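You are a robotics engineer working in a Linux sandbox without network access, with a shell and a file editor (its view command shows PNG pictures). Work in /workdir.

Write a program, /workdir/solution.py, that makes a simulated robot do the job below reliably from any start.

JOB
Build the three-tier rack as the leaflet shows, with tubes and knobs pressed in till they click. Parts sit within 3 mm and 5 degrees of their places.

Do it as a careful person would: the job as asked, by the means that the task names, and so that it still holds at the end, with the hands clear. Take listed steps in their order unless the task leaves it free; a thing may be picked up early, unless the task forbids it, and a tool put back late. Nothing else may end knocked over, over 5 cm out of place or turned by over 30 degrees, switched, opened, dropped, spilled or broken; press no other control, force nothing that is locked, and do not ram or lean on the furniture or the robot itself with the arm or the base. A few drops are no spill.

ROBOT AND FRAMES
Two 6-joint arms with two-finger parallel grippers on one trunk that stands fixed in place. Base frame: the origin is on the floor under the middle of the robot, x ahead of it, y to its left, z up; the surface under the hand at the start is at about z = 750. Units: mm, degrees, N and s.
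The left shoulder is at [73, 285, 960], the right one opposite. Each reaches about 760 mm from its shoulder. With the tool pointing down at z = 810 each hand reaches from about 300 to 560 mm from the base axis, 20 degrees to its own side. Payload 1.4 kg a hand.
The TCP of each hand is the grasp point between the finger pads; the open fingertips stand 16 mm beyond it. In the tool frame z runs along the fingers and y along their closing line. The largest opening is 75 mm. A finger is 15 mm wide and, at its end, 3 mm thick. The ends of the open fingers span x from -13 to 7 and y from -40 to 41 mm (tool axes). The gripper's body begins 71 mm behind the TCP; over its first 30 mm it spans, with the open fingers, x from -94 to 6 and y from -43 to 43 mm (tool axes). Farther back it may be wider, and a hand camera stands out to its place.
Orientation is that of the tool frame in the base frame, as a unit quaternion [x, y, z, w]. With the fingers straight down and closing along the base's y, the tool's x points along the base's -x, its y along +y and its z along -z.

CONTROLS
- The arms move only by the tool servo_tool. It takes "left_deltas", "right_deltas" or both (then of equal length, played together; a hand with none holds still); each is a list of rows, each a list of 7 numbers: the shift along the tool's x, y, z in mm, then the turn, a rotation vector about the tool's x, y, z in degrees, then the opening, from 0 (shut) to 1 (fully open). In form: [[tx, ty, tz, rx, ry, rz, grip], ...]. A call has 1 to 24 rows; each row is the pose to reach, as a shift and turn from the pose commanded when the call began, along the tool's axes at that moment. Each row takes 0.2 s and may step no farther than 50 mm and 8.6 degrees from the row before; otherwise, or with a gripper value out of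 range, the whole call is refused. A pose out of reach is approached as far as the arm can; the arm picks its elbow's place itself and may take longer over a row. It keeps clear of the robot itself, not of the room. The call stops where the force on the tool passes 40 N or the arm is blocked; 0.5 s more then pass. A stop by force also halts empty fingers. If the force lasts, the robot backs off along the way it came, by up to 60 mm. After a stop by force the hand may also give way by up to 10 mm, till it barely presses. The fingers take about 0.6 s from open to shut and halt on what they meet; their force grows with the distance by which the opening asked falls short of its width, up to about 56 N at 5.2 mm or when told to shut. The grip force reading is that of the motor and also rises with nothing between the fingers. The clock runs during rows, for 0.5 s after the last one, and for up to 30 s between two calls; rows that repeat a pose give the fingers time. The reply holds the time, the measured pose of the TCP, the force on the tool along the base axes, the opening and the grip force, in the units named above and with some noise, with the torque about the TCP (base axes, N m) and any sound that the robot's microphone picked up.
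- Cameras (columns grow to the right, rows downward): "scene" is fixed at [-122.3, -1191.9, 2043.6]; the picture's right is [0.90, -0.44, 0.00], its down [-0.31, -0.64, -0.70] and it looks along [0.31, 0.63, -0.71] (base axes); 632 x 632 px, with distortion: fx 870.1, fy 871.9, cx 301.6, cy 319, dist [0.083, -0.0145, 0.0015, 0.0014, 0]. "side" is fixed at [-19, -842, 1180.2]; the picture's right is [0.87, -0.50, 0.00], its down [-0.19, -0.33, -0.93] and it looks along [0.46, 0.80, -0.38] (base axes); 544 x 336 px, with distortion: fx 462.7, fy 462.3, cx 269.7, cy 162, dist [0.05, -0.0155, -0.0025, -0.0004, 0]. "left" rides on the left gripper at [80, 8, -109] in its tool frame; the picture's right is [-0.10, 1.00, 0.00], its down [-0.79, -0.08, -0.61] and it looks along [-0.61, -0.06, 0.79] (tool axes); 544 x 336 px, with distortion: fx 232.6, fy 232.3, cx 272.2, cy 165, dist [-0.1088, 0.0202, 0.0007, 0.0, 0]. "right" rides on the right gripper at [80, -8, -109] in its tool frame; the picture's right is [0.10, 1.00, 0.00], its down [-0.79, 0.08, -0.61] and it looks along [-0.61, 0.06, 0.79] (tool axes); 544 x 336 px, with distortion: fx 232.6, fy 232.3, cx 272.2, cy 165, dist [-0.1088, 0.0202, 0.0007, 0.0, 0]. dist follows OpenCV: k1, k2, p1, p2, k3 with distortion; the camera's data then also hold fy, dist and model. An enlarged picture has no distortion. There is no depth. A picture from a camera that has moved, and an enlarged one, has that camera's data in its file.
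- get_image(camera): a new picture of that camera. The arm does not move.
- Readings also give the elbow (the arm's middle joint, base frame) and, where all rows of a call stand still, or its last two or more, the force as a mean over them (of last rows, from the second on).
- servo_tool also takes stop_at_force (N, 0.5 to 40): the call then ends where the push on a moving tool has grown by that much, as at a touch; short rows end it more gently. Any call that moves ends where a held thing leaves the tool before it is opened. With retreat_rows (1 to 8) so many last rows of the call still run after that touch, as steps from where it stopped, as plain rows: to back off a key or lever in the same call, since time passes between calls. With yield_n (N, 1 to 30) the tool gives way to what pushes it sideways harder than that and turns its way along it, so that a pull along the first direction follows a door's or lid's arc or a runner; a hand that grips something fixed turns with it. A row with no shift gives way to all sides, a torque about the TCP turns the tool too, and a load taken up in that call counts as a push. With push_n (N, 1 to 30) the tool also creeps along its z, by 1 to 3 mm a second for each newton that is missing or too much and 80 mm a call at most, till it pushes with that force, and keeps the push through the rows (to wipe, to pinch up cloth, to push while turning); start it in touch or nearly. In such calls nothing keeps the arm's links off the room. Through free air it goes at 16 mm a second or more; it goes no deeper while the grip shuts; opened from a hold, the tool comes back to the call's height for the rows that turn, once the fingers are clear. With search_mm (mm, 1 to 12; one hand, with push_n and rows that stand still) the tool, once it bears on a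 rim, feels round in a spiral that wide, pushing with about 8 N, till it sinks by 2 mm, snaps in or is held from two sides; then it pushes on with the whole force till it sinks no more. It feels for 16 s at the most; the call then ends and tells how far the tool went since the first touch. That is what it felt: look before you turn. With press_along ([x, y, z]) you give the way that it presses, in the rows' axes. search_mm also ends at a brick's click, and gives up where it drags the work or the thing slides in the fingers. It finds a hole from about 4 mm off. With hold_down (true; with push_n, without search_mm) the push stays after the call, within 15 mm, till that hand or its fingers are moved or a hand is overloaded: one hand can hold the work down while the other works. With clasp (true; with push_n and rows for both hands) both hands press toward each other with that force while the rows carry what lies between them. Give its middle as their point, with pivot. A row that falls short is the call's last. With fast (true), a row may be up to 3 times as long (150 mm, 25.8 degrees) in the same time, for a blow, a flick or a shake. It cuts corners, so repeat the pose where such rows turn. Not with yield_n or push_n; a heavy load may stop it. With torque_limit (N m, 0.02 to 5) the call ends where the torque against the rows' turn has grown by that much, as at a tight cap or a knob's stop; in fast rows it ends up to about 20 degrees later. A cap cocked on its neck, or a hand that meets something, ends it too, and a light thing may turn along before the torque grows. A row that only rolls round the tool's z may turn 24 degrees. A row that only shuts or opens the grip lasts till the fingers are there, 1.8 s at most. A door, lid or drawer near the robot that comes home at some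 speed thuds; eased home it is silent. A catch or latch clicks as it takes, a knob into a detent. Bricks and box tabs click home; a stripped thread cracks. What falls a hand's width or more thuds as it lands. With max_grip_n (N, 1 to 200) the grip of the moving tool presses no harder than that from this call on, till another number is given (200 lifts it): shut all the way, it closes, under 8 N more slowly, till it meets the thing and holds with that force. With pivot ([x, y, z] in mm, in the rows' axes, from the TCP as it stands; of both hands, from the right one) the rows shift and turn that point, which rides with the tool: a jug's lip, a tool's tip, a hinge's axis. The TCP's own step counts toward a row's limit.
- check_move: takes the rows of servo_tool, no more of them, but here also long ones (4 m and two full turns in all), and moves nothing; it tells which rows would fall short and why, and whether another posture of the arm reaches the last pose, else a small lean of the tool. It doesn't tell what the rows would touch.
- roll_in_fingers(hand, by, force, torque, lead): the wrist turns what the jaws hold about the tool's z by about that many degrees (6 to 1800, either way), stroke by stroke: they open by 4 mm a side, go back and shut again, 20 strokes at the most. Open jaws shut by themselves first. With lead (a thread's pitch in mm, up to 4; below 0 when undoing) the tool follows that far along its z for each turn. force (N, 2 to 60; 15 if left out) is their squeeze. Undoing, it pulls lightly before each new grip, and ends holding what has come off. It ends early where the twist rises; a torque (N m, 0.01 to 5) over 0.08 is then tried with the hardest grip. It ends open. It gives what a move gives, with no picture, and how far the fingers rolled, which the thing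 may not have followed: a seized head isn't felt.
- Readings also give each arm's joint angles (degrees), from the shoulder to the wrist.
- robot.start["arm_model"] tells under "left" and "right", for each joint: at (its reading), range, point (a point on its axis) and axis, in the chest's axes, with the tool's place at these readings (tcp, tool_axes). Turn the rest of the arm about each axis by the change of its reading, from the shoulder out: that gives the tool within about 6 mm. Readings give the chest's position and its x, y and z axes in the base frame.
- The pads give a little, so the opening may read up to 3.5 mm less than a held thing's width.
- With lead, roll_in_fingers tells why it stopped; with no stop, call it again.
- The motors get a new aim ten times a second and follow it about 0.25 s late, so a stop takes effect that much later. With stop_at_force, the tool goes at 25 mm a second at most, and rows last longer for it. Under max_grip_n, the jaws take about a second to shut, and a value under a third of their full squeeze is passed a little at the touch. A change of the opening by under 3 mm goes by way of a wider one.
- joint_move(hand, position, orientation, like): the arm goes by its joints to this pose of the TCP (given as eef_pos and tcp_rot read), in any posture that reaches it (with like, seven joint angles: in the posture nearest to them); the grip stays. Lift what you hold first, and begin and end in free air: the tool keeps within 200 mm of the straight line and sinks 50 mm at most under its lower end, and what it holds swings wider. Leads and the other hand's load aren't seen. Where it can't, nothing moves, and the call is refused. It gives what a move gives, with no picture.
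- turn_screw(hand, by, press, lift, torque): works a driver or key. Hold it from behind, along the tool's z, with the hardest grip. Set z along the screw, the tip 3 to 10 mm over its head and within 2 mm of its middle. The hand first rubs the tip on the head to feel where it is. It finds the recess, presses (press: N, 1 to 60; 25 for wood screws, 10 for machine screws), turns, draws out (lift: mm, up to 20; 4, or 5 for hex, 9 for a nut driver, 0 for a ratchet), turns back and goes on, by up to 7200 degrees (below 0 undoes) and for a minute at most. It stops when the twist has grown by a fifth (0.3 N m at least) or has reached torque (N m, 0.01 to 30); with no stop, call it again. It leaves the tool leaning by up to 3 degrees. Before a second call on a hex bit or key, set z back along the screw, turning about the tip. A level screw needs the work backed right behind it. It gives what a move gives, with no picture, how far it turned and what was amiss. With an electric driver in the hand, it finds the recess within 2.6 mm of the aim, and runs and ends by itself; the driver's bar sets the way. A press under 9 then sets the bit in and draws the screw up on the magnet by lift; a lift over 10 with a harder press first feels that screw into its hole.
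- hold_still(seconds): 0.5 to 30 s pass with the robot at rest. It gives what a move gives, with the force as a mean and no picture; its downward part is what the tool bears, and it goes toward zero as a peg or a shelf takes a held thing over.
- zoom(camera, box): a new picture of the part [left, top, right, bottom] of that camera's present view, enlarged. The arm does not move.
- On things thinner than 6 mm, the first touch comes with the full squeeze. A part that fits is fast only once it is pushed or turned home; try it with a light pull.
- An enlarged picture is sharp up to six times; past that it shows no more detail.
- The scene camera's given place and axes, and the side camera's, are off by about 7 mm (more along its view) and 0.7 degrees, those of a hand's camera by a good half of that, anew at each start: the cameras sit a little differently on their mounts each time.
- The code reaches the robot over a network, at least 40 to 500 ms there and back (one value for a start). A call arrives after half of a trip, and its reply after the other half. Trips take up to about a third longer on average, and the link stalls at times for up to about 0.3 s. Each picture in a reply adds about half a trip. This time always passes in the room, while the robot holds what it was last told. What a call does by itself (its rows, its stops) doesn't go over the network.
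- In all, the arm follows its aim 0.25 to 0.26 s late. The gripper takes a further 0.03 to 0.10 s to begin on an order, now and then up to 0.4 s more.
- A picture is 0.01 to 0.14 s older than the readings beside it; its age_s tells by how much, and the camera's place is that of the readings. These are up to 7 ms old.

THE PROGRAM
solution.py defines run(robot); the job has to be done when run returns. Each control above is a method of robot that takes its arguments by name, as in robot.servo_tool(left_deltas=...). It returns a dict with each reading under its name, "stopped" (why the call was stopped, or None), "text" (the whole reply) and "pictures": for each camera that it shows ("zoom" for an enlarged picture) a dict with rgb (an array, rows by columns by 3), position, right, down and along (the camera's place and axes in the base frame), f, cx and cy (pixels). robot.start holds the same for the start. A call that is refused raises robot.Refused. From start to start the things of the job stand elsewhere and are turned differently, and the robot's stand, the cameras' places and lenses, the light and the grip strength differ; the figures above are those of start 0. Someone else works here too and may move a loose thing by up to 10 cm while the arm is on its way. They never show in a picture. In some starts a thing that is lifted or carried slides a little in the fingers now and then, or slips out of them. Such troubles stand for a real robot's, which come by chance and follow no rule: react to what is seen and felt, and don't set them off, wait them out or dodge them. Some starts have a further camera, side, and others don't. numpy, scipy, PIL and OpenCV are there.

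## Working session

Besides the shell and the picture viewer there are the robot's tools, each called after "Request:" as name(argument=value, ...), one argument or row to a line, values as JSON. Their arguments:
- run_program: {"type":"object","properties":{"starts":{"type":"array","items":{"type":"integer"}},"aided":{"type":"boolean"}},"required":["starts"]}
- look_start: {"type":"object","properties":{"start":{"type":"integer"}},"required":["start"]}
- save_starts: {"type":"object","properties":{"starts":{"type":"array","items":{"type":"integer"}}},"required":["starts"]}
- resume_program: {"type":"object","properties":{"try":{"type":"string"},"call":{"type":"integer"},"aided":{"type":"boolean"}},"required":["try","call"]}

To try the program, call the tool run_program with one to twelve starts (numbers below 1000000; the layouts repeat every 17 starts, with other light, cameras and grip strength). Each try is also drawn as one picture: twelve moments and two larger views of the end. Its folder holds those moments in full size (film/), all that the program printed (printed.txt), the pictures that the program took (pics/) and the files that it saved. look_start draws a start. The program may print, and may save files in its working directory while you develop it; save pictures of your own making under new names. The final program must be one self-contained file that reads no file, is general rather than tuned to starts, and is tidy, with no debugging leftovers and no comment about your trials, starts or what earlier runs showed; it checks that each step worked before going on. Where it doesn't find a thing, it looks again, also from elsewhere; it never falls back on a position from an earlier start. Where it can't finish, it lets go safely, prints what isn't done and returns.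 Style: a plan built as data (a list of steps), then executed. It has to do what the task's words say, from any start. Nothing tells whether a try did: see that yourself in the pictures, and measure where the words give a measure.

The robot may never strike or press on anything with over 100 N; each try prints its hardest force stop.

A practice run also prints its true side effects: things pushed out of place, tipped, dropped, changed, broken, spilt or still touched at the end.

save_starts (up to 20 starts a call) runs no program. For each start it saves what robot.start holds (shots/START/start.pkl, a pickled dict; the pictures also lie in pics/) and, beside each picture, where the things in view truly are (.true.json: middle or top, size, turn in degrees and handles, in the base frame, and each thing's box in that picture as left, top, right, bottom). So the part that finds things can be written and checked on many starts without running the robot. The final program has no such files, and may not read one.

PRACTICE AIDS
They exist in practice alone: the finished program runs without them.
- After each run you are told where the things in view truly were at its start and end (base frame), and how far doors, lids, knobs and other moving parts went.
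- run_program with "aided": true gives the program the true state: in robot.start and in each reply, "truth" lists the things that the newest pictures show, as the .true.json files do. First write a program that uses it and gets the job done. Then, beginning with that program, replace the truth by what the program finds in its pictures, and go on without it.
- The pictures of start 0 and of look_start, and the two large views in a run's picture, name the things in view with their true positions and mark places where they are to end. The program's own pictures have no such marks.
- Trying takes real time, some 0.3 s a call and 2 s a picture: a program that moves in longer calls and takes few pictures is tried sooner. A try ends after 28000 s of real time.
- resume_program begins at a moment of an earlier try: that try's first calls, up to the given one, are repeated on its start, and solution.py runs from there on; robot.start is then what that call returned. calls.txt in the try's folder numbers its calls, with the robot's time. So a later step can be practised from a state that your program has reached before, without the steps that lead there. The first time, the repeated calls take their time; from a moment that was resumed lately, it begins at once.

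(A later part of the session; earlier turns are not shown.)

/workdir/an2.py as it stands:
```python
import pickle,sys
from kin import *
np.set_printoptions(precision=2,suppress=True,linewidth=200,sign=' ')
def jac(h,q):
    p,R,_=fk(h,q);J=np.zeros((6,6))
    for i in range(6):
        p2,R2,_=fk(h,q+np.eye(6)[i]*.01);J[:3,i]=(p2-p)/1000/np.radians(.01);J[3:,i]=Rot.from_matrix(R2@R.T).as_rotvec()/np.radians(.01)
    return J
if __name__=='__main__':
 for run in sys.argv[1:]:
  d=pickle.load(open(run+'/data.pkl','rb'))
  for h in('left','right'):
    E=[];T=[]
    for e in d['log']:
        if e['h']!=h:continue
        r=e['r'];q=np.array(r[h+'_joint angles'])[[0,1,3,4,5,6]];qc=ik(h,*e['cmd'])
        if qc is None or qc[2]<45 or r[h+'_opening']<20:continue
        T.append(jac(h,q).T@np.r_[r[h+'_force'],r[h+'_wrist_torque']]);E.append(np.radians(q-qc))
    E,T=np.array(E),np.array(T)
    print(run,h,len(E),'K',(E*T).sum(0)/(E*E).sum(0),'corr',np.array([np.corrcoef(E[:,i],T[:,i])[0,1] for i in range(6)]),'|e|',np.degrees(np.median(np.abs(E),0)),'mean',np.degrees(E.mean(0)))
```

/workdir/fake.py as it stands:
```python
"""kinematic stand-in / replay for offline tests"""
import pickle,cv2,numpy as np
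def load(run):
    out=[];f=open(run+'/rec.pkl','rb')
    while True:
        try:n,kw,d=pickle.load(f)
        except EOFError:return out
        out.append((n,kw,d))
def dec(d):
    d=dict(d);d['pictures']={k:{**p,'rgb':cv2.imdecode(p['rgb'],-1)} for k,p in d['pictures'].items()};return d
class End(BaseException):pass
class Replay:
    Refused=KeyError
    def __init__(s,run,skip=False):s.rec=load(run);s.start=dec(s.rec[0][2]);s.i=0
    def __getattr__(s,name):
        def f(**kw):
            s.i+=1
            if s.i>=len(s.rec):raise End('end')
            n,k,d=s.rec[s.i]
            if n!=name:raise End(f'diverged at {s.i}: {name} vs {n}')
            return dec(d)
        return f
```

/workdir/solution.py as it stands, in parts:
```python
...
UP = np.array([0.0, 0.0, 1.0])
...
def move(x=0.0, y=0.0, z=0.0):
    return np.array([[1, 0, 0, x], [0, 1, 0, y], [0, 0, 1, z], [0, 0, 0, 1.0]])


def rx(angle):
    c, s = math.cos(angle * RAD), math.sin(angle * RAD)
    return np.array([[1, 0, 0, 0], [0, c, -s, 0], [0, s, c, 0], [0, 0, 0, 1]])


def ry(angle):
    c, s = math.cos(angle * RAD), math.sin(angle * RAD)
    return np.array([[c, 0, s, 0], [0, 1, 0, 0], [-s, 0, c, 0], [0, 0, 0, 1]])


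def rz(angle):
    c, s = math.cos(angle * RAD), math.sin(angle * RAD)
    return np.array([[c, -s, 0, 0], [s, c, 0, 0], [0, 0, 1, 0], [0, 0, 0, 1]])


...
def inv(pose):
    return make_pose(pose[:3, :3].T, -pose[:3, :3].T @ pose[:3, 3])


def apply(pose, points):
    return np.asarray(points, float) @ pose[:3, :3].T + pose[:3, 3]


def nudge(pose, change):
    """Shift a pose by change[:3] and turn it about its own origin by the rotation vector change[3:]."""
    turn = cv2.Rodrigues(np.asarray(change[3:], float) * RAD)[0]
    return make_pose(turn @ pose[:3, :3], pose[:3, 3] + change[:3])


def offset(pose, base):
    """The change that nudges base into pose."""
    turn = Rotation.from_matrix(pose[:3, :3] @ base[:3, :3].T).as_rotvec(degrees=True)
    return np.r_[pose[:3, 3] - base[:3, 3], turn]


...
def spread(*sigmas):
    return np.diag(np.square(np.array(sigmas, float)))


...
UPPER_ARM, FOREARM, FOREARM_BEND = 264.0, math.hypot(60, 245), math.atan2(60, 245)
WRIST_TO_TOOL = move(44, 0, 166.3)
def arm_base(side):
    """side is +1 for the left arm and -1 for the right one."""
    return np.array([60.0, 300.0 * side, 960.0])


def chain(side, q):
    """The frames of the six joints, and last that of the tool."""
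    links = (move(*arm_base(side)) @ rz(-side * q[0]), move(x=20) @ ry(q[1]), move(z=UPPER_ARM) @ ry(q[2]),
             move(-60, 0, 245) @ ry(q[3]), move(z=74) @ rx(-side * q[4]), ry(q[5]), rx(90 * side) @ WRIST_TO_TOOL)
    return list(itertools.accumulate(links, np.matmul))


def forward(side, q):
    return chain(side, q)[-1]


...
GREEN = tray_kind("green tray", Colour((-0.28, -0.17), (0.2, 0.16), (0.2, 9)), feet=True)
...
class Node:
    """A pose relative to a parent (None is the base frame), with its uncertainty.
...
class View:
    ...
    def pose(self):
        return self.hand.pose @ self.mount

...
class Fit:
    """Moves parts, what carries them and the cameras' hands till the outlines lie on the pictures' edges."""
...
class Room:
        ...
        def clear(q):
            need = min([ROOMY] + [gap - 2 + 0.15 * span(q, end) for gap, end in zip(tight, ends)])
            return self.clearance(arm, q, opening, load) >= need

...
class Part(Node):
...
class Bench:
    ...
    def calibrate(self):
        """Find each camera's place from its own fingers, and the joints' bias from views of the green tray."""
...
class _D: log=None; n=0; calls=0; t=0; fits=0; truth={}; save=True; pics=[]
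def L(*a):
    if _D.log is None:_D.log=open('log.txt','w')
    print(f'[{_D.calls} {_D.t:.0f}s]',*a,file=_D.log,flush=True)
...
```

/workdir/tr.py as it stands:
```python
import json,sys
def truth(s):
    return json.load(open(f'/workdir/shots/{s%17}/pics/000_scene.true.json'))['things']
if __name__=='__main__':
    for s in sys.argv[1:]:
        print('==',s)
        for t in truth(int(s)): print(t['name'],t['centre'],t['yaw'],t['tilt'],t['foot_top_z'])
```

View /workdir/v/m.png

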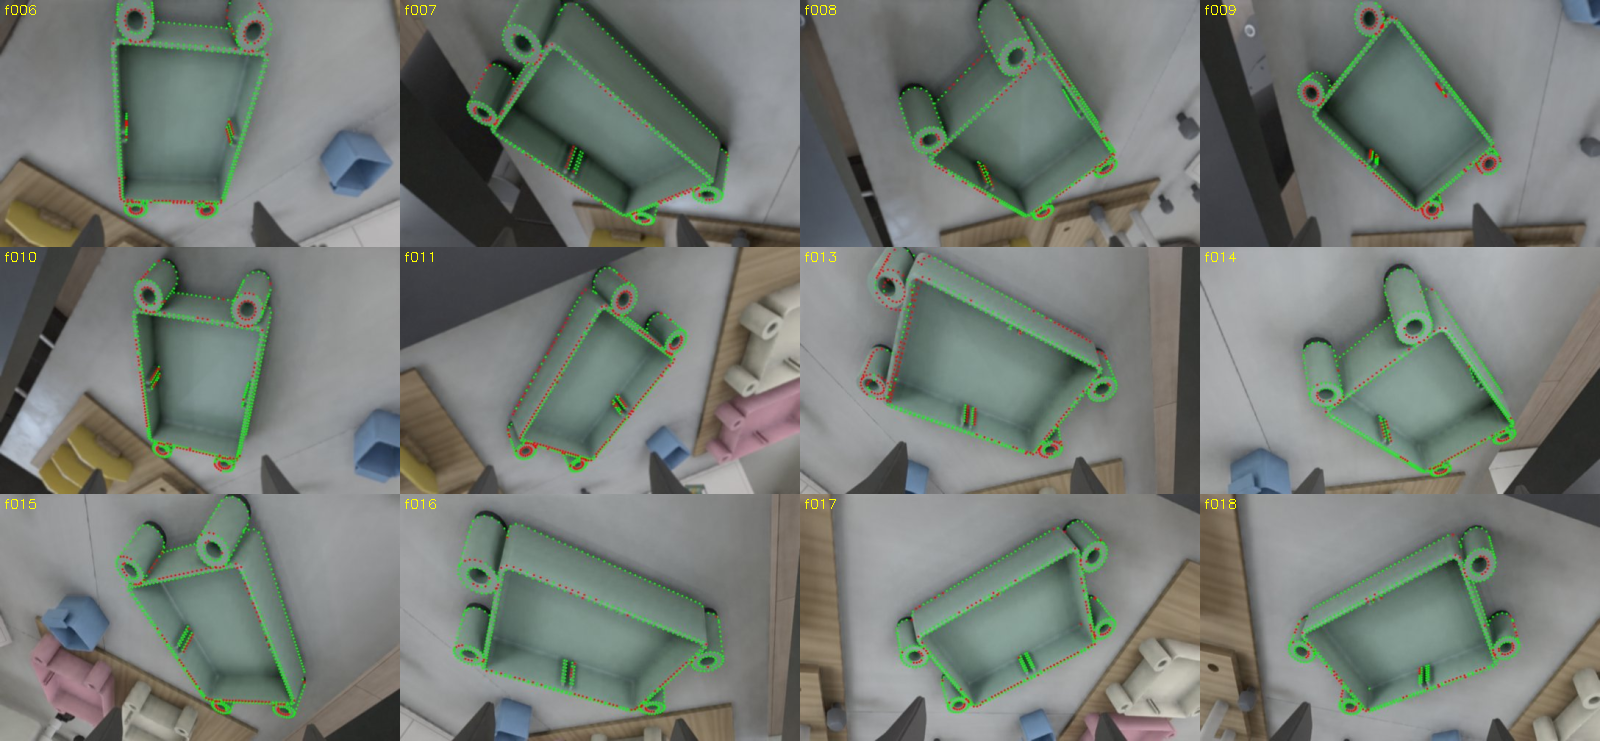

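```bash
cd /workdir && cat runs/010_start1/printed.txt | cut -c1-200 | head -20; head -30 runs/010_start1/calls.txt; ls runs/010_start1/pics | head -30; cat an3.py | head -60
```

```text
Calibrating again: the green tray is not where it was
{}
calls 107 sim 129s cpu 20s mem 201
1 0.2 s get_image
2 0.5 s get_image
3 1.6 s joint_move
4 3.7 s servo_tool
5 3.9 s get_image
6 4.9 s zoom
7 6.0 s joint_move
8 8.1 s servo_tool
9 8.4 s zoom
10 8.7 s zoom
11 11.5 s servo_tool
12 11.7 s zoom
13 14.3 s servo_tool
14 14.5 s zoom
15 16.6 s servo_tool
16 16.8 s zoom
17 20.3 s servo_tool
18 20.5 s zoom
19 22.6 s servo_tool
20 22.7 s zoom
21 26.0 s servo_tool
22 29.6 s servo_tool
23 29.8 s zoom
24 30.1 s zoom
25 30.9 s get_image
26 31.7 s zoom
27 32.3 s get_image
28 33.2 s zoom
29 37.0 s servo_tool
30 39.6 s servo_tool
000_left.json
000_left.png
000_right.json
000_right.png
000_scene.json
000_scene.png
000_side.json
000_side.png
001_left.json
001_left.png
002_right.json
002_right.png
005_left.json
005_left.png
006_zoom.json
006_zoom.png
010_zoom.json
010_zoom.png
011_zoom.json
011_zoom.png
014_zoom.json
014_zoom.png
016_zoom.json
016_zoom.png
019_zoom.json
019_zoom.png
021_zoom.json
021_zoom.png
024_zoom.json
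024_zoom.png
import pickle,sys
from an2 import *
np.set_printoptions(precision=2,suppress=True,linewidth=200,sign=' ',floatmode='fixed')
def qread(h,r):
    q=np.array(r[h+'_joint angles'])[[0,1,3,4,5,6]];p,R,_=fk(h,q);J=jac(h,q);J[:3]*=np.radians(1)*1000
    e=np.r_[r[h+'_eef_pos']-p,(Rot.from_quat(r[h+'_tcp_rot'])*Rot.from_matrix(R).inv()).as_rotvec(degrees=True)];w=1/np.array([.1,.1,.1,.05,.05,.05])**2
    return q+np.linalg.solve(J.T@(J*w[:,None])+np.eye(6)/.035**2,J.T@(w*e))
for n,run in enumerate(sys.argv[1:]):
    L=[e for e in pickle.load(open(run+'/data.pkl','rb'))['log'] if 'qc' in e];print(run)
    if n==0:print(np.array([qread('right',e['r'])-e['qc'] for e in L if e['tag']=='stair']).T)
    L=[e for e in L if e['tag'][0] in 'rd'];i=0
    while i<len(L):
        k=8 if L[i]['tag']=='dither' else 4;B=L[i:i+k];i+=k
        E=np.array([qread('right',e['r'])-e['qc'] for e in B]);P=np.array([e['r']['right_eef_pos']-e['cmd'][0] for e in B])
        print(B[0]['tag'],'lag',(E*B[0].get('s',1)).mean(0),'sd',E.std(0),'psd',P.std(0), P.mean(0) if k==8 else '')
```

```bash
cd /workdir && cat > cal1.py <<'E'
import sys,pickle,os
from fake import *
from tr import truth
os.makedirs('/tmp/w',exist_ok=True);os.chdir('/tmp/w');sys.path.insert(0,'/workdir')
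import solution as S
from solution import *
S._D.save=False
out={}
for run in sys.argv[1:]:
    s=int(run.split('start')[1]);R=Replay('/workdir/'+run)
    views=[]
    ol=Bench.locate
    vw=Bench.view
    def view(self,arm,points=None):
        v=vw(self,arm,points);self.lastv=v;return v
    Bench.view=view
    osb=Bench.solve_bias
    def sb(self,sights,tray):
        arm,reading,seen=sights[-1]
        if len(sights)==1:views.clear()
        v=self.lastv
        # free refit
        best=None
        for rep in range(1):
            hand=Node(arm.hand.pose.copy(),np.eye(6)*1e-6);v2=v;old=v.hand;v.hand=hand
            p=Part(GREEN,hand.pose@seen);p.drift=0;qs=[]
            for k in range(4):
                p.cov=spread(4,4,4,2,2,2);f=Fit([v],[p]);qs.append(f.quality[p])
            v.hand=old
            seen2=inv(hand.pose)@p.pose
            print(arm.name,np.round(qs,2),np.round(offset(seen2,seen),2))
        views.append((arm.side,reading.copy(),inv(arm.mount)@seen,inv(arm.mount)@seen2,arm.mount.copy(),arm.nominal_mount.copy()))
        return osb(self,sights,tray)
    Bench.solve_bias=sb
    b=Bench(R)
    try:b.calibrate()
    except End as e:print(e)
    Bench.solve_bias=osb;Bench.view=vw
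    g=[t for t in truth(s) if 'green' in t['name']][0]
    out[s]=(views,move(*g['centre'][:2],796)@rz(g['yaw']))
pickle.dump(out,open('/tmp/cal.pkl','wb'))
E
python3 cal1.py runs/010_start{0,1,5,12}
```

```text
left [ 0.6  0.6  0.6  0.6] [-0.  0.  0. -0. -0. -0.]
left [ 0.7  0.7  0.7  0.7] [ 0. -0. -0. -0. -0. -0.]
left [ 0.7  0.7  0.7  0.7] [-0. -0.  0.  0. -0.  0.]
left [ 0.6  0.6  0.6  0.6] [-0. -0.  0. -0.  0.  0.]
left [ 0.6  0.6  0.6  0.6] [-0.  0.  0.  0.  0. -0.]
left [ 0.6  0.6  0.6  0.6] [ 0.  0. -0. -0.  0. -0.]
right [ 0.6  0.6  0.6  0.6] [ 0.   0.  -0.   0.1  0.  -0. ]
right [ 0.6  0.6  0.6  0.6] [-0.  0.  0.  0. -0.  0.]
right [ 0.7  0.7  0.7  0.7] [-0.  0.  0.  0. -0.  0.]
right [ 0.7  0.7  0.7  0.7] [-0.  0.  0.  0. -0. -0.]
right [ 0.6  0.6  0.6  0.6] [ 0. -0. -0.  0.  0.  0.]
right [ 0.6  0.6  0.6  0.6] [ 0.  -0.  -0.1  0.  -0.  -0. ]
left [ 0.7  0.7  0.7  0.7] [-0.  0. -0.  0. -0.  0.]
left [ 0.7  0.7  0.7  0.7] [-0. -0.  0. -0. -0. -0.]
left [ 0.7  0.7  0.7  0.7] [-0. -0.  0. -0. -0. -0.]
left [ 0.7  0.7  0.7  0.7] [ 0. -0. -0. -0. -0. -0.]
left [ 0.6  0.6  0.6  0.6] [ 0.  0. -0. -0. -0. -0.]
left [ 0.7  0.7  0.7  0.7] [ 0.  0. -0.  0.  0. -0.]
Calibrating again: the green tray is not where it was
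left [ 0.7  0.7  0.7  0.7] [-0.  0.  0. -0.  0. -0.]
left [ 0.8  0.8  0.8  0.8] [ 0. -0. -0. -0. -0. -0.]
left [ 0.8  0.8  0.8  0.8] [-0. -0.  0. -0.  0.  0.]
left [ 0.8  0.8  0.8  0.8] [-0. -0. -0. -0.  0. -0.]
left [ 0.6  0.6  0.7  0.7] [ 0.   0.  -0.   0.1  0.  -0. ]
left [ 0.6  0.6  0.6  0.6] [ 0. -0. -0.  0.  0.  0.]
right [ 0.6  0.6  0.6  0.6] [-0.9 -1.8  2.3  0.4 -0.1 -0. ]
right [ 0.7  0.7  0.7  0.7] [-0.  0.  0.  0.  0.  0.]
right [ 0.7  0.7  0.7  0.7] [-0.  0.  0.  0. -0.  0.]
right [ 0.6  0.6  0.6  0.6] [-0.  0.  0. -0. -0.  0.]
right [ 0.6  0.6  0.6  0.6] [ 0. -0. -0. -0.  0.  0.]
right [ 0.6  0.6  0.6  0.6] [ 0. -0. -0.  0.  0.  0.]
left [ 0.5  0.5  0.5  0.5] [ 0.  0. -0.  0.  0. -0.]
left [ 0.7  0.7  0.7  0.7] [ 0.  0. -0.  0. -0. -0.]
left [ 0.7  0.7  0.7  0.7] [ 0.  0. -0.  0. -0. -0.]
left [ 0.6  0.6  0.6  0.6] [-0.  -0.   0.1 -0.   0.   0. ]
left [ 0.6  0.6  0.6  0.6] [ 0. -0. -0.  0.  0. -0.]
left [ 0.5  0.5  0.5  0.5] [ 0.  -0.  -0.1 -0.1 -0.  -0. ]
right [ 0.6  0.6  0.6  0.6] [-0.6  0.6 -1.  -0.  -0.2 -0.1]
right [ 0.6  0.6  0.6  0.6] [-0. -0.  0.  0. -0. -0.]
right [ 0.5  0.5  0.5  0.5] [-0.  0. -0.  0.  0.  0.]
right [ 0.7  0.7  0.7  0.7] [ 0. -0.  0.  0. -0.  0.]
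right [ 0.6  0.6  0.6  0.6] [ 0.  0.  0.  0. -0.  0.]
right [ 0.5  0.5  0.5  0.5] [ 0.  -0.  -0.1 -0.   0.  -0. ]
left [ 0.5  0.5  0.5  0.5] [-0.  0.  0.  0.  0. -0.]
left [ 0.7  0.7  0.7  0.7] [ 0. -0.  0. -0. -0. -0.]
left [ 0.6  0.6  0.6  0.6] [-0. -0. -0. -0.  0.  0.]
left [ 0.5  0.5  0.5  0.5] [ 0.  0. -0.  0. -0.  0.]
left [ 0.6  0.6  0.5  0.5] [-0. -0.  0. -0. -0.  0.]
left [ 0.4  0.4  0.4  0.4] [ 0.  -0.  -0.1 -0.   0.  -0. ]
right [ 0.7  0.7  0.7  0.7] [ 1.9 -3.2 -4.3 -1.9  0.4 -0.3]
right [ 0.7  0.7  0.7  0.7] [ 0.   0.  -0.1 -0.  -0.  -0. ]
right [ 0.6  0.6  0.6  0.6] [-0. -0.  0. -0. -0.  0.]
right [ 0.7  0.7  0.7  0.7] [ 0. -0.  0. -0.  0. -0.]
right [ 0.6  0.6  0.6  0.6] [ 0. -0. -0. -0.  0.  0.]
right [ 0.7  0.7  0.7  0.7] [ 0.  -0.  -0.1 -0.   0.  -0. ]
```

```bash
cd /workdir && cat > cal2.py <<'E'
import sys,pickle,os
os.chdir('/tmp/w');sys.path.insert(0,'/workdir')
from solution import *
np.set_printoptions(precision=2,suppress=True,linewidth=200,sign=' ',floatmode='fixed')
D=pickle.load(open('/tmp/cal.pkl','rb'))
for s,(views,T) in D.items():
    print('== start',s)
    for side in (1,-1):
        V=[v for v in views if v[0]==side]
        def res(x,mode,show=False):
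            r=[]
            for _,q,_,c,m,m0 in V:
                M=m if mode<2 else m0
                if mode>=1:M=nudge(M,x[6:12])
                W=forward(side,q+x[:6])@M@c
                Tt=T if W[:3,0]@T[:3,0]>0 else T@rz(180)
                # camera pose error
                cam_true=Tt@inv(c);cam=forward(side,q+x[:6])@M
                e=offset(W,Tt)
                if show:print('   ',e,q.round(0))
                r+=list(e/[1,1,1,.2,.2,.2])
            return np.r_[r,x[:6]/5,x[6:9]/(10 if mode==2 else 1),x[9:12]/.5]
        for mode in (0,1,2):
            o=least_squares(res,np.zeros(12),args=(mode,))
            print(side,mode,f'cost {o.cost:.1f}','bias',o.x[:6],'mount',o.x[6:], 'fing',offset(V[0][4],V[0][5])[:6] if mode==2 else '')
            if mode!=1:res(o.x,mode,True)
E
python3 cal2.py
```

```text
== start 0
1 0 cost 15.4 bias [ 0.16 -0.23  0.71 -0.56  0.63  1.36] mount [ 0.00  0.00  0.00  0.00  0.00  0.00] fing 
    [ 2.50  0.81 -0.08 -0.02  0.07  0.04] [ 39.00  47.00  38.00  80.00  90.00   0.00]
    [ 0.20 -0.49  0.58  0.00  0.27 -0.05] [ 22.00  42.00  54.00  71.00  62.00 -65.00]
    [-1.06 -2.03 -0.92  0.04  0.20 -0.11] [ 31.00  10.00 108.00  29.00  77.00 -50.00]
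    [-0.00 -1.30 -0.95 -0.09 -0.03  0.03] [40.00 24.00 92.00 35.00 90.00 -2.00]
    [ 0.33  1.33 -0.65 -0.02 -0.03 -0.02] [  47.00   10.00  108.00   28.00  102.00   47.00]
    [ 0.71  0.70  2.39 -0.11  0.04 -0.24] [  57.00   41.00   56.00   71.00  117.00   64.00]
1 1 cost 9.3 bias [ 0.08 -0.19  0.51 -0.49  0.55  1.59] mount [ 1.07 -0.50 -0.03 -0.13  0.09  0.29] fing 
1 2 cost 8.0 bias [ 0.06 -0.17  0.38 -0.38  0.53  1.39] mount [-0.77  1.50  0.22 -0.23 -0.07 -0.02] fing [-2.47  2.66 -0.16 -0.08 -0.13 -0.15]
    [ 1.24  1.43  0.00  0.01  0.01  0.07] [ 39.00  47.00  38.00  80.00  90.00   0.00]
    [ 0.46  1.00  0.59 -0.06  0.06  0.02] [ 22.00  42.00  54.00  71.00  62.00 -65.00]
    [-0.31 -0.94 -0.89  0.00  0.01 -0.05] [ 31.00  10.00 108.00  29.00  77.00 -50.00]
    [-0.54 -1.25 -1.02 -0.04 -0.11  0.07] [40.00 24.00 92.00 35.00 90.00 -2.00]
    [-0.17 -0.25 -0.57  0.03  0.03  0.02] [  47.00   10.00  108.00   28.00  102.00   47.00]
    [-0.13 -0.32  1.73 -0.07  0.17 -0.16] [  57.00   41.00   56.00   71.00  117.00   64.00]
-1 0 cost 35.5 bias [-1.78  0.95 -0.38  1.42 -3.23 -1.52] mount [ 0.00  0.00  0.00  0.00  0.00  0.00] fing 
    [-0.99  0.85 -1.22  0.05  0.02  0.19] [28.00 36.00 66.00 64.00 90.00 -1.00]
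    [-0.82 -1.38 -2.59  0.44 -0.53 -0.40] [  5.00  43.00  57.00  76.00  56.00 -54.00]
    [ 0.32  2.08  0.81  0.04 -0.46 -0.22] [ 22.00  -1.00 118.00  27.00  80.00 -49.00]
    [-0.09  1.00  0.12 -0.19 -0.18 -0.22] [  31.00   14.00  106.00   29.00   93.00    0.00]
    [-1.19 -0.52  1.61 -0.40  0.16 -0.45] [ 39.00  -2.00 121.00  26.00 106.00  50.00]
    [-1.66 -0.20  1.20 -0.24  0.43 -0.22] [  56.00   40.00   61.00   74.00  129.00   56.00]
-1 1 cost 23.4 bias [-1.79  0.75 -0.16  1.31 -3.05 -1.88] mount [-0.70 -0.63  0.40 -0.44  0.12  0.35] fing 
-1 2 cost 22.2 bias [-1.76  0.67 -0.07  1.27 -3.03 -1.55] mount [ 0.81  0.03  0.32 -0.42  0.06 -0.02] fing [ 1.91  1.70 -0.25  0.04 -0.10 -0.06]
    [-0.49  0.51 -1.18  0.26  0.19  0.25] [28.00 36.00 66.00 64.00 90.00 -1.00]
    [-1.54 -1.35 -2.84  0.35 -0.26 -0.12] [  5.00  43.00  57.00  76.00  56.00 -54.00]
    [-0.01  1.70  0.14 -0.14 -0.17 -0.15] [ 22.00  -1.00 118.00  27.00  80.00 -49.00]
    [ 0.31  0.58  0.14 -0.00 -0.02 -0.09] [  31.00   14.00  106.00   29.00   93.00    0.00]
    [-0.33 -1.03  1.82 -0.05 -0.01 -0.28] [ 39.00  -2.00 121.00  26.00 106.00  50.00]
    [-0.34 -0.40  1.81  0.17  0.38 -0.04] [  56.00   40.00   61.00   74.00  129.00   56.00]
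== start 1
1 0 cost 43.8 bias [-0.90  1.17 -0.69  1.97  0.04  2.62] mount [ 0.00  0.00  0.00  0.00  0.00  0.00] fing 
    [-0.12 -0.69 -0.96 -0.04 -0.10 -0.11] [28.00 14.00 97.00 51.00 90.00 -3.00]
    [-0.19  3.78 -1.39  0.07 -0.08  0.09] [  3.00  12.00  98.00  60.00  62.00 -74.00]
    [-0.66  0.43  2.74  0.14 -0.05  0.06] [ 14.00 -21.00 135.00  31.00  74.00 -56.00]
    [-2.39 -0.63 -1.82 -0.02 -0.12 -0.14] [ 31.00  39.00  58.00  80.00  90.00 -50.00]
    [-1.06  3.60 -1.69 -0.43  0.19  0.11] [ 26.00  38.00  61.00  79.00  91.00  45.00]
    [-2.36 -2.80  2.79 -0.46  0.06 -0.05] [  54.00   10.00  101.00   59.00  119.00   71.00]
1 1 cost 39.7 bias [-0.92  1.12 -0.78  2.17  0.03  2.66] mount [-0.24 -0.19  1.15 -0.07 -0.12  0.07] fing 
1 2 cost 38.6 bias [-0.94  1.04 -1.00  2.45  0.02  2.66] mount [-2.57 -1.92  8.55 -0.07 -0.22 -0.02] fing [-2.57 -1.60  5.91 -0.01 -0.11 -0.10]
    [ 0.30 -0.90 -1.21 -0.01 -0.18 -0.09] [28.00 14.00 97.00 51.00 90.00 -3.00]
    [-0.51  2.29 -1.14 -0.03 -0.13  0.13] [  3.00  12.00  98.00  60.00  62.00 -74.00]
    [ 0.01 -0.75  2.57  0.08 -0.11  0.06] [ 14.00 -21.00 135.00  31.00  74.00 -56.00]
    [-3.21 -0.47 -1.96 -0.09 -0.16 -0.14] [ 31.00  39.00  58.00  80.00  90.00 -50.00]
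    [-1.29  4.21 -1.84 -0.32  0.17  0.11] [ 26.00  38.00  61.00  79.00  91.00  45.00]
    [-1.04 -1.57  2.91 -0.31  0.03 -0.01] [  54.00   10.00  101.00   59.00  119.00   71.00]
-1 0 cost 33.5 bias [-0.55 -1.37  2.05 -1.85 -2.05  0.91] mount [ 0.00  0.00  0.00  0.00  0.00  0.00] fing 
    [ 2.02  2.17  2.64 -0.07  0.16  0.21] [47.00 45.00 50.00 70.00 89.00 -1.00]
    [ 0.14  1.41  0.45 -0.02  0.20 -0.00] [ 27.00  38.00  61.00  71.00  63.00 -68.00]
    [-1.21  1.16 -3.29 -0.01  0.16  0.01] [ 38.00   5.00 112.00  30.00  79.00 -50.00]
    [ 0.82  0.23 -2.66 -0.01  0.10  0.05] [ 46.00   9.00 103.00  39.00  92.00  -0.00]
    [ 0.50 -1.28 -0.13 -0.04  0.22 -0.03] [  52.00   13.00  111.00   23.00  103.00   46.00]
    [ 2.63  0.05  3.52  0.06  0.08  0.14] [  62.00   38.00   67.00   62.00  119.00   62.00]
-1 1 cost 23.6 bias [-0.54 -1.10  1.55 -1.61 -2.11  1.00] mount [ 2.16  0.05 -0.30  0.14 -0.06 -0.07] fing 
-1 2 cost 20.6 bias [-0.54 -1.01  1.27 -1.38 -2.11  0.92] mount [-0.61  2.50  7.52  0.26 -0.41 -0.00] fing [-3.96  2.31  7.33  0.13 -0.27 -0.01]
    [ 0.59  0.73  2.61 -0.04  0.05  0.19] [47.00 45.00 50.00 70.00 89.00 -1.00]
    [ 1.44 -0.04  0.24  0.17  0.18 -0.06] [ 27.00  38.00  61.00  71.00  63.00 -68.00]
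    [ 0.57  0.30 -2.76  0.15  0.11  0.02] [ 38.00   5.00 112.00  30.00  79.00 -50.00]
    [ 0.35 -0.28 -2.41  0.02 -0.00  0.02] [ 46.00   9.00 103.00  39.00  92.00  -0.00]
    [-0.85  0.37 -0.43 -0.13  0.17 -0.10] [  52.00   13.00  111.00   23.00  103.00   46.00]
    [ 0.46  1.01  2.81 -0.07  0.03  0.09] [  62.00   38.00   67.00   62.00  119.00   62.00]
== start 5
1 0 cost 90.3 bias [-0.18  2.61 -1.98  3.31  1.46 -4.45] mount [ 0.00  0.00  0.00  0.00  0.00  0.00] fing 
    [-0.80 -0.39 -1.26 -0.09  0.03 -0.01] [39.00 15.00 96.00 55.00 90.00 -0.00]
    [ 0.05  3.81 -1.01 -0.17 -0.48  0.37] [ 14.00  11.00  98.00  59.00  59.00 -72.00]
    [-1.48 -1.39  4.59  0.04 -0.51  0.38] [ 32.00 -13.00 135.00  20.00  77.00 -45.00]
    [-4.09 -1.28 -3.58  0.13 -0.18 -0.28] [ 42.00  38.00  59.00  79.00  89.00 -43.00]
    [ 0.54  3.02  3.94  0.38 -0.42  0.71] [ 28.00 -11.00 134.00  19.00  76.00  16.00]
    [-4.41 -0.84 -1.92  0.46  0.50 -0.04] [  56.00   38.00   64.00   77.00  114.00   49.00]
1 1 cost 67.4 bias [ 0.06  2.15 -1.73  3.35  1.74 -5.04] mount [-0.30  1.62  2.05  0.50  0.01 -0.85] fing 
1 2 cost 59.3 bias [ 0.15  1.92 -1.80  3.59  1.80 -4.13] mount [ 0.11  3.58  2.52  0.34 -0.08  0.02] fing [ 0.39 -0.80 -1.39 -0.25 -0.13  0.05]
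    [-0.12  0.78 -1.48 -0.42  0.10 -0.05] [39.00 15.00 96.00 55.00 90.00 -0.00]
    [-0.84  2.15 -2.00  0.18 -0.12  0.08] [ 14.00  11.00  98.00  59.00  59.00 -72.00]
    [ 0.15 -2.76  4.19  0.08 -0.19  0.25] [ 32.00 -13.00 135.00  20.00  77.00 -45.00]
    [-3.53 -1.07 -2.99  0.27  0.00 -0.26] [ 42.00  38.00  59.00  79.00  89.00 -43.00]
    [ 1.44  2.78  2.32 -0.08 -0.44  0.54] [ 28.00 -11.00 134.00  19.00  76.00  16.00]
    [-3.35  1.59 -0.38 -0.20  0.19 -0.22] [  56.00   38.00   64.00   77.00  114.00   49.00]
-1 0 cost 22.7 bias [-0.96  0.23  0.18  1.48 -0.25  3.15] mount [ 0.00  0.00  0.00  0.00  0.00  0.00] fing 
    [-0.56  0.64  0.29 -0.01 -0.37  0.06] [50.00 24.00 84.00 57.00 90.00 -0.00]
    [-1.37  0.56 -0.46  0.51 -0.05 -0.35] [ 21.00  32.00  75.00  71.00  55.00 -62.00]
    [-0.79  2.43  0.09 -0.10 -0.16 -0.05] [ 38.00 -12.00 128.00  29.00  76.00 -54.00]
    [ 0.96 -0.06 -0.43  0.22 -0.18 -0.37] [ 30.00  13.00 110.00  35.00  62.00 -23.00]
    [ 0.05  0.62 -0.29 -0.23 -0.19 -0.18] [ 40.00  -1.00 126.00  20.00  79.00  10.00]
    [ 0.08 -2.05 -0.05 -0.49  0.12  0.04] [  59.00   29.00   65.00   76.00  103.00   56.00]
-1 1 cost 10.1 bias [-0.96  0.08  0.31  1.24 -0.14  2.92] mount [-0.19 -0.46 -0.59 -0.34  0.32  0.28] fing 
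-1 2 cost 9.1 bias [-0.90  0.09  0.51  1.01 -0.12  3.16] mount [-2.21 -3.26  4.46 -0.16  0.24  0.05] fing [-1.46 -2.00  6.02  0.18 -0.10 -0.05]
    [-0.35  0.70  0.76  0.11 -0.15  0.07] [50.00 24.00 84.00 57.00 90.00 -0.00]
    [-0.87 -0.68 -1.19  0.22  0.04 -0.12] [ 21.00  32.00  75.00  71.00  55.00 -62.00]
    [-0.36  1.32  0.06 -0.36 -0.07 -0.08] [ 38.00 -12.00 128.00  29.00  76.00 -54.00]
    [ 0.99 -0.92 -0.47  0.16 -0.01 -0.18] [ 30.00  13.00 110.00  35.00  62.00 -23.00]
    [-0.35  0.15  0.17 -0.03 -0.02 -0.01] [ 40.00  -1.00 126.00  20.00  79.00  10.00]
    [-0.01 -0.45  0.45  0.03  0.20  0.07] [  59.00   29.00   65.00   76.00  103.00   56.00]
== start 12
1 0 cost 26.9 bias [ 1.77 -0.58  0.69 -1.35  3.62  1.36] mount [ 0.00  0.00  0.00  0.00  0.00  0.00] fing 
    [ 1.23 -1.87 -0.18 -0.47  0.18 -0.13] [ 38.00  -9.00 122.00  52.00  89.00  -0.00]
    [-1.58  0.35  0.95  0.21  0.38  0.08] [  8.00  25.00  93.00  81.00  56.00 -89.00]
    [ 0.84  0.31 -2.07  0.08  0.18  0.03] [ 12.00 -50.00 146.00  55.00  65.00 -65.00]
    [ 0.82 -0.33  0.62 -0.46  0.35 -0.25] [ 40.00   9.00  91.00  81.00  87.00 -48.00]
    [ 1.11  0.49 -0.59  0.45 -0.29  0.19] [  7.00  -3.00 111.00  70.00  62.00 -33.00]
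    [ 0.24  0.61  1.47  0.01  0.33 -0.16] [  66.00   13.00   93.00   82.00  110.00   57.00]
1 1 cost 24.9 bias [ 1.80 -0.46  0.54 -1.30  3.57  1.56] mount [ 0.51 -0.30 -0.11 -0.16  0.02  0.17] fing 
1 2 cost 24.6 bias [ 1.80 -0.39  0.36 -1.17  3.57  1.50] mount [ 3.31 -0.58 -4.35 -0.08 -0.08 -0.01] fing [ 2.31  0.07 -4.71  0.09 -0.08 -0.12]
    [ 0.70 -2.18 -0.19 -0.35  0.15 -0.11] [ 38.00  -9.00 122.00  52.00  89.00  -0.00]
    [-1.33  0.54  0.58  0.18  0.29  0.16] [  8.00  25.00  93.00  81.00  56.00 -89.00]
    [ 0.95  0.52 -1.68  0.04  0.10  0.07] [ 12.00 -50.00 146.00  55.00  65.00 -65.00]
    [ 0.87 -0.04  0.69 -0.46  0.24 -0.27] [ 40.00   9.00  91.00  81.00  87.00 -48.00]
    [ 0.77  0.43 -0.45  0.54 -0.33  0.21] [  7.00  -3.00 111.00  70.00  62.00 -33.00]
    [-0.81  0.24  1.24  0.19  0.35 -0.12] [  66.00   13.00   93.00   82.00  110.00   57.00]
-1 0 cost 47.8 bias [ 0.44 -0.79  1.74 -2.12 -0.50 -0.26] mount [ 0.00  0.00  0.00  0.00  0.00  0.00] fing 
    [ 0.57  0.73  1.71  0.23  0.16  0.40] [59.00 33.00 71.00 61.00 89.00 -1.00]
    [-0.65 -0.08 -1.47 -0.57  0.63  0.41] [ 35.00  40.00  62.00  77.00  57.00 -54.00]
    [ 0.24  0.90 -2.72  0.39  0.41  0.15] [ 50.00  -2.00 121.00  29.00  77.00 -50.00]
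    [ 0.51  0.12 -0.26  0.32  0.28  0.11] [  60.00   12.00  109.00   31.00   91.00    1.00]
    [ 1.85 -1.41 -1.04  0.18  0.44 -0.03] [  56.00    9.00  101.00   47.00   87.00   45.00]
    [ 2.55  0.16  3.66  0.32 -0.13  0.38] [  68.00   39.00   51.00   83.00  104.00   59.00]
-1 1 cost 30.1 bias [ 0.27 -0.68  1.54 -2.08 -0.80  0.21] mount [ 1.05  1.18 -0.19  0.49  0.06 -0.63] fing 
-1 2 cost 27.7 bias [ 0.19 -0.56  1.32 -1.93 -0.85 -0.48] mount [-3.91  6.53  6.26  0.51 -0.16 -0.04] fing [-5.70  3.27  6.28 -0.03 -0.17 -0.03]
    [-0.33  0.29  1.55  0.12 -0.05  0.32] [59.00 33.00 71.00 61.00 89.00 -1.00]
    [ 0.15 -0.84 -0.91 -0.27  0.25  0.11] [ 35.00  40.00  62.00  77.00  57.00 -54.00]
    [ 1.25  0.48 -2.53  0.69  0.07  0.01] [ 50.00  -2.00 121.00  29.00  77.00 -50.00]
    [-0.18  0.22 -0.58  0.18  0.04 -0.04] [  60.00   12.00  109.00   31.00   91.00    1.00]
    [ 0.62 -0.24 -0.55 -0.20  0.54 -0.07] [  56.00    9.00  101.00   47.00   87.00   45.00]
    [ 0.85  0.72  2.87 -0.12  0.11  0.25] [  68.00   39.00   51.00   83.00  104.00   59.00]
```

```bash
cd /workdir && cat > cal3.py <<'E'
import sys,pickle,os
os.chdir('/tmp/w');sys.path.insert(0,'/workdir')
from solution import *
np.set_printoptions(precision=2,suppress=True,linewidth=200,sign=' ',floatmode='fixed')
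D=pickle.load(open('/tmp/cal.pkl','rb'))
def fk2(side,q,L):
    links=(move(*arm_base(side))@rz(-side*q[0]),move(x=20)@ry(q[1]),move(z=UPPER_ARM)@ry(q[2]),move(-60,0,245)@ry(q[3]),move(z=74)@rx(-side*q[4]),ry(q[5]),rx(90*side)@WRIST_TO_TOOL)
    T=np.eye(4)
    for l,e in zip(links,L):T=T@nudge(np.eye(4),e)@l
    return T
def grav(side,q):
    f=chain(side,q);ms=[(1.0,(f[1][:3,3]+f[2][:3,3])/2,1),(0.8,(f[2][:3,3]+f[3][:3,3])/2,2),(0.5,f[3][:3,3],2),(0.4,f[4][:3,3],3),(0.7,apply(f[6],[-40,0,-100]),5)]
    axes=np.array([-side*f[0][:3,2],f[1][:3,1],f[2][:3,1],f[3][:3,1],-side*f[4][:3,0],f[5][:3,1]])
    return np.array([sum(m*9.8*np.cross(p-f[j][:3,3],-UP)@axes[j]/1000 for m,p,k in ms if k>=j) for j in range(6)])
cands={'none':0,'gain':6,'grav':6,'len':2,'base':3,'baserot':2,'way':6,'q1way':1,'scale':1,'linkrot':12,'linkpos':12}
tot={k:0 for k in cands}
for s,(views,T) in D.items():
    for side in (1,-1):
        V=[v for v in views if v[0]==side];G=[grav(side,v[1]) for v in V]
        Wy=[np.sign(V[i][1]-V[i-1][1]) if i else np.zeros(6) for i in range(len(V))]
        print('== start',s,side)
        for name,n in cands.items():
            def res(x):
                r=[];y=x[12:]
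                for (_,q,_,c,m,m0),g,w in zip(V,G,Wy):
                    M=nudge(m,x[6:12]);L=np.zeros((7,6));qq=q+x[:6];c=c.copy()
                    if name=='gain':qq=qq+y*(q-np.mean([v[1] for v in V],0))/100
                    if name=='grav':qq=qq+y*g
                    if name=='len':L[2,2],L[3,2]=y
                    if name=='base':L[0,:3]=y
                    if name=='baserot':L[0,3:5]=y
                    if name=='way':qq=qq+y*w/3
                    if name=='q1way':qq[0]+=y[0]*w[0]
                    if name=='scale':c[:3,3]*=1+y[0]/100
                    if name=='linkrot':L[1:5,3:]=y.reshape(4,3)/5
                    if name=='linkpos':L[1:5,:3]=y.reshape(4,3)
                    W=fk2(side,qq,L)@M@c
                    Tt=T if W[:3,0]@T[:3,0]>0 else T@rz(180)
                    r+=list(offset(W,Tt)/[1,1,1,.2,.2,.2])
                return np.r_[r,x[:6]/5,x[6:9]/1,x[9:12]/.4,y/10]
            o=least_squares(res,np.zeros(12+n));tot[name]+=o.cost
            print(f'{name:8s} {o.cost:5.1f}',o.x[:6],o.x[12:])
print(tot)
E
python3 cal3.py
```

```text
== start 0 1
none       9.4 [ 0.09 -0.19  0.51 -0.49  0.55  1.52] []
gain       7.7 [ 0.09 -0.29  0.69 -0.62  0.55  1.52] [-0.36 -0.14 -0.68 -0.70 -0.02 -0.04]
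grav       7.9 [ 0.09 -0.75  0.47 -0.64  0.55  1.51] [ 0.00  0.05  0.03  0.11 -0.45  1.74]
len        7.7 [ 0.09  0.05  0.32 -0.59  0.55  1.51] [ 0.10 -1.63]
base       7.8 [-0.15  0.24  0.19 -0.64  0.53  1.23] [-3.25 -0.13  1.26]
baserot    7.2 [-0.24  0.35  0.11 -0.55  0.42  1.18] [ 0.04 -0.22]
way        6.3 [ 0.17 -0.12  0.48 -0.56  0.59  1.59] [-0.52  0.19  0.15  0.15 -0.19 -0.37]
q1way      7.1 [ 0.13 -0.10  0.44 -0.53  0.53  1.52] [-0.12]
scale      9.3 [ 0.09 -0.14  0.49 -0.52  0.55  1.52] [-0.17]
linkrot    6.0 [-0.13 -0.22  0.44 -0.42 -0.46  1.37] [ 3.99  0.36  0.11  1.33 -0.18  2.70  0.50  0.35 -0.90  0.72 -0.34 -0.51]
linkpos    7.0 [-0.02 -0.23  0.42 -0.40  0.55  1.41] [-3.64 -0.23 -0.34 -0.56 -0.23 -2.96  0.94 -0.23 -0.71 -6.57 -0.23  0.09]
== start 0 -1
none      23.7 [-1.79  0.75 -0.17  1.32 -3.05 -1.79] []
gain      19.3 [-1.79  0.98 -0.57  1.36 -3.04 -1.77] [-0.52  0.43  1.16  0.82  0.38 -0.36]
grav      21.0 [-1.78  1.24 -0.19  1.30 -3.05 -1.79] [-0.00 -0.05 -0.02 -0.03 -0.62 -0.35]
len       20.0 [-1.79  0.35  0.21  1.38 -3.04 -1.78] [ 0.81  2.33]
base      13.0 [-1.01  0.20  0.79  0.94 -3.08 -0.77] [ 7.28 -4.49  1.19]
baserot   18.2 [-1.61 -0.09  0.55  1.26 -3.00 -1.56] [-0.04  0.27]
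way       21.4 [-1.76  0.86 -0.24  1.26 -3.05 -1.68] [-0.39 -0.18  0.22  0.21 -0.23 -0.67]
q1way     23.6 [-1.78  0.77 -0.18  1.31 -3.06 -1.79] [-0.02]
scale     23.3 [-1.79  0.70 -0.16  1.35 -3.05 -1.80] [ 0.34]
linkrot   19.1 [-0.02  0.69 -0.14  1.13 -1.97 -1.47] [ 4.97 -0.34 -0.01  3.14  0.55 -2.68  5.98 -0.11 -2.47 -3.47  0.90 -1.59]
linkpos   17.8 [-1.43 -0.21  1.18  0.98 -3.11 -1.45] [ 0.24 -0.75  1.21 -1.21 -0.75 -2.38 -0.10 -0.75  1.18 -5.88 -0.75  0.36]
== start 1 1
none      39.7 [-0.92  1.12 -0.77  2.17  0.03  2.65] []
gain      16.7 [-0.88  1.64 -1.47  2.26 -0.02  2.68] [-1.50  0.52  2.08  2.21  0.95 -0.38]
grav      23.7 [-0.94  2.35 -0.06  2.05 -0.02  2.66] [-0.00 -0.14 -0.16 -0.41 -2.50 -0.46]
len       25.0 [-0.91  0.33  0.10  2.23 -0.00  2.64] [ 2.04  4.77]
base      13.8 [-0.87  0.16  1.45  1.06 -0.01  2.71] [ 6.86 -3.03  4.39]
baserot   15.2 [-1.17 -0.29  0.76  1.84 -0.06  2.38] [ 0.30  0.35]
way       25.2 [-0.89  1.10 -0.57  1.93  0.03  2.73] [-0.83 -0.70 -0.50 -0.30  0.08 -0.53]
q1way     28.9 [-0.89  1.22 -0.69  2.01  0.01  2.63] [-0.25]
scale     35.8 [-0.95  1.01 -0.93  2.40  0.02  2.64] [ 1.09]
linkrot   38.0 [ 0.31  1.24 -0.65  1.85  1.08  2.30] [ 3.34 -1.65 -0.26 -4.35  1.00  2.41 -4.04 -0.52 -5.58  1.21  1.49  1.37]
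linkpos   23.1 [-1.03 -0.45  1.68  1.44  0.02  2.55] [ 3.98 -0.20  2.64 -1.85 -0.20 -0.54  0.52 -0.20 -1.22 -7.96 -0.20  0.85]
== start 1 -1
none      23.6 [-0.54 -1.11  1.55 -1.61 -2.11  0.98] []
gain      10.2 [-0.57 -1.46  2.06 -1.76 -2.11  1.00] [ 0.26  0.34 -1.28 -1.38 -0.36  0.17]
grav      11.2 [-0.55 -2.46  2.28 -1.83 -2.10  0.99] [-0.00  0.13 -0.07  0.31  0.36  1.25]
len        9.1 [-0.56 -0.26  0.78 -1.80 -2.14  0.98] [-0.66 -5.08]
base       6.2 [-0.87  0.25 -0.13 -1.38 -2.15  0.60] [-7.93 -3.77  0.31]
baserot    4.4 [-1.05  0.76 -0.23 -1.36 -2.32  0.46] [ 0.18 -0.55]
way       21.2 [-0.49 -1.06  1.57 -1.65 -2.01  1.06] [-0.44  0.08 -0.12  0.06 -0.54 -0.33]
q1way     23.4 [-0.53 -1.08  1.54 -1.62 -2.12  0.98] [-0.03]
scale     20.8 [-0.51 -0.83  1.47 -1.74 -2.09  1.00] [-1.00]
linkrot   23.3 [ 0.06 -1.20  1.33 -1.38 -1.66  0.96] [ 0.51  1.33  0.05  2.04 -0.96  0.38  2.03  1.07  0.76  0.34 -1.11 -0.47]
linkpos    5.3 [-0.80  0.89 -1.10 -1.10 -2.10  0.75] [-10.90   0.52  -1.62   1.73   0.52   4.26  -0.73   0.52   2.98   5.58   0.52  -1.31]
== start 5 1
none      68.3 [ 0.04  2.17 -1.75  3.36  1.73 -4.85] []
gain      14.2 [-0.23  3.10 -2.81  3.40  1.47 -4.69] [-1.84 -0.60  1.99  2.05  1.95 -0.40]
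grav      21.9 [-0.28  3.94 -4.20  3.30  1.59 -4.80] [ 0.00 -0.18  0.39 -0.69 -4.25  3.22]
len       42.8 [-0.14  1.27 -0.99  3.66  1.58 -4.79] [ 1.61  6.15]
base      16.9 [ 0.85  0.49  0.47  2.91  1.45 -3.43] [ 14.31   0.16   0.32]
baserot   27.0 [ 0.44  0.14  0.03  3.23  1.69 -4.00] [ 0.14  0.66]
way       24.3 [-0.18  2.71 -2.23  3.52  1.53 -4.73] [-0.96 -1.56 -0.67 -0.59  0.36 -0.49]
q1way     49.6 [ 0.13  2.45 -1.82  3.26  1.76 -4.81] [-0.35]
scale     66.4 [ 0.02  2.06 -1.80  3.49  1.73 -4.87] [ 0.85]
linkrot   47.1 [ 2.30  1.32 -1.86  2.95  1.85 -4.16] [ 12.56   4.80  -1.83 -13.61   1.06   6.34  -5.54  -1.48 -10.47  -3.22   2.36   9.24]
linkpos   38.0 [ 0.50  2.02 -0.68  2.55  1.50 -4.11] [ 0.75  1.25  1.14  2.34  1.24 -1.33 -4.51  1.24  6.08  5.54  1.24 -5.29]
== start 5 -1
none      10.4 [-0.96  0.10  0.30  1.25 -0.15  2.99] []
gain       8.6 [-1.00  0.20 -0.05  1.53 -0.20  2.96] [-0.46  0.91  0.65 -0.06 -0.04 -0.04]
grav       8.8 [-0.92 -0.35 -1.56  1.26 -0.07  3.00] [ 0.00  0.06  0.33  0.33 -0.39  3.00]
len        8.8 [-0.95  0.02  0.63  1.02 -0.14  2.94] [ 2.26  0.15]
base       6.5 [-0.31 -0.12  1.18  0.50 -0.17  3.77] [ 4.88 -3.14  3.11]
baserot    9.1 [-0.68 -0.24  0.54  1.24 -0.08  3.32] [ 0.05  0.16]
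way        8.2 [-0.97  0.26  0.06  1.39 -0.17  3.01] [-0.48  0.36  0.74  0.36 -0.36 -0.21]
q1way      9.7 [-0.96  0.16  0.26  1.23 -0.17  2.99] [-0.06]
scale     10.1 [-0.94  0.16  0.31  1.19 -0.14  3.00] [-0.33]
linkrot    8.0 [-0.20  0.38  0.24  1.09 -0.38  3.09] [ 3.51 -1.64 -0.16 -1.03  0.30 -2.23  2.22  0.19 -2.42  0.12  0.87  0.77]
linkpos    6.8 [-0.50  0.43 -0.06  1.23 -0.14  3.39] [ 5.68 -0.82 -4.86  0.43 -0.82  1.68 -0.49 -0.82 -2.92  4.19 -0.82 -4.85]
== start 12 1
none      24.9 [ 1.81 -0.46  0.55 -1.30  3.57  1.52] []
gain      11.8 [ 1.82 -0.58  0.78 -1.58  3.52  1.56] [ 0.23 -0.16 -1.10 -1.83  1.70  0.24]
grav      12.1 [ 1.84 -1.22  1.09 -1.53  3.69  1.55] [ 0.00  0.11 -0.06  0.80 -2.22  4.58]
len       21.5 [ 1.81  0.05  0.44 -1.77  3.58  1.47] [ 1.22 -3.11]
base      23.3 [ 1.67 -0.32 -0.23 -0.69  3.62  1.27] [-2.01  0.00 -2.58]
baserot   21.0 [ 1.57 -0.00  0.24 -1.36  3.59  1.13] [-0.01 -0.19]
way       17.1 [ 1.88 -0.65  0.70 -1.30  3.57  1.38] [ 0.30  0.07 -0.85 -1.05  0.49  0.75]
q1way     24.5 [ 1.81 -0.42  0.57 -1.34  3.57  1.52] [-0.07]
scale     24.9 [ 1.81 -0.46  0.60 -1.35  3.57  1.51] [-0.13]
linkrot   22.3 [ 1.18 -0.52  0.50 -1.16  3.21  1.38] [ 2.13  0.46 -0.95  3.66 -0.41  3.43  0.87  0.40 -0.31  3.17 -0.93  3.64]
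linkpos   18.9 [ 1.70 -0.18  0.10 -1.21  3.64  1.38] [-1.06 -0.19 -4.17 -0.24 -0.19 -4.37  1.63 -0.19 -1.65 -1.54 -0.19 -9.01]
== start 12 -1
none      30.7 [ 0.28 -0.68  1.55 -2.09 -0.79  0.06] []
gain      20.8 [ 0.35 -1.08  2.07 -2.29 -0.68  0.11] [ 1.07 -1.19 -2.67 -2.79  1.06  0.25]
grav      24.1 [ 0.30 -1.53  4.03 -2.34 -0.70  0.09] [-0.00  0.09 -0.49  1.16 -0.91  1.79]
len       24.3 [ 0.25 -0.16  1.24 -2.34 -0.80  0.07] [ 1.10 -3.57]
base      12.2 [-1.26  0.34  1.00 -2.41 -0.86 -1.75] [-13.74   3.52   3.91]
baserot    4.4 [-1.23  0.59  0.65 -2.08 -1.31 -1.55] [-0.16 -0.78]
way       23.4 [ 0.34 -0.84  1.51 -1.80 -0.85  0.07] [ 0.06  0.37 -0.74 -1.61  0.22 -0.15]
q1way     30.7 [ 0.29 -0.67  1.55 -2.09 -0.79  0.06] [-0.01]
scale     30.3 [ 0.30 -0.60  1.56 -2.16 -0.79  0.07] [-0.40]
linkrot   21.4 [ 0.76 -0.20  1.25 -1.67  1.07 -0.74] [-2.82 -1.86  0.61  4.58 -0.15  3.50  3.80  1.00  2.67 -3.79 -1.33  2.55]
linkpos   10.8 [-0.97  0.70  0.15 -1.98 -0.71 -1.20] [ 5.73  2.57  5.18  0.48  2.57  6.59  3.28  2.57 -5.24 11.25  2.57  3.85]
{'none': np.float64(230.69769229742337), 'gain': np.float64(109.2974302787953), 'grav': np.float64(130.6890768958681), 'len': np.float64(159.075214240404), 'base': np.float64(99.63783999315015), 'baserot': np.float64(106.58416253520215), 'way': np.float64(147.12021166528973), 'q1way': np.float64(197.50359188308443), 'scale': np.float64(220.81555087521224), 'linkrot': np.float64(185.1833782210037), 'linkpos': np.float64(127.78585153485814)}
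```

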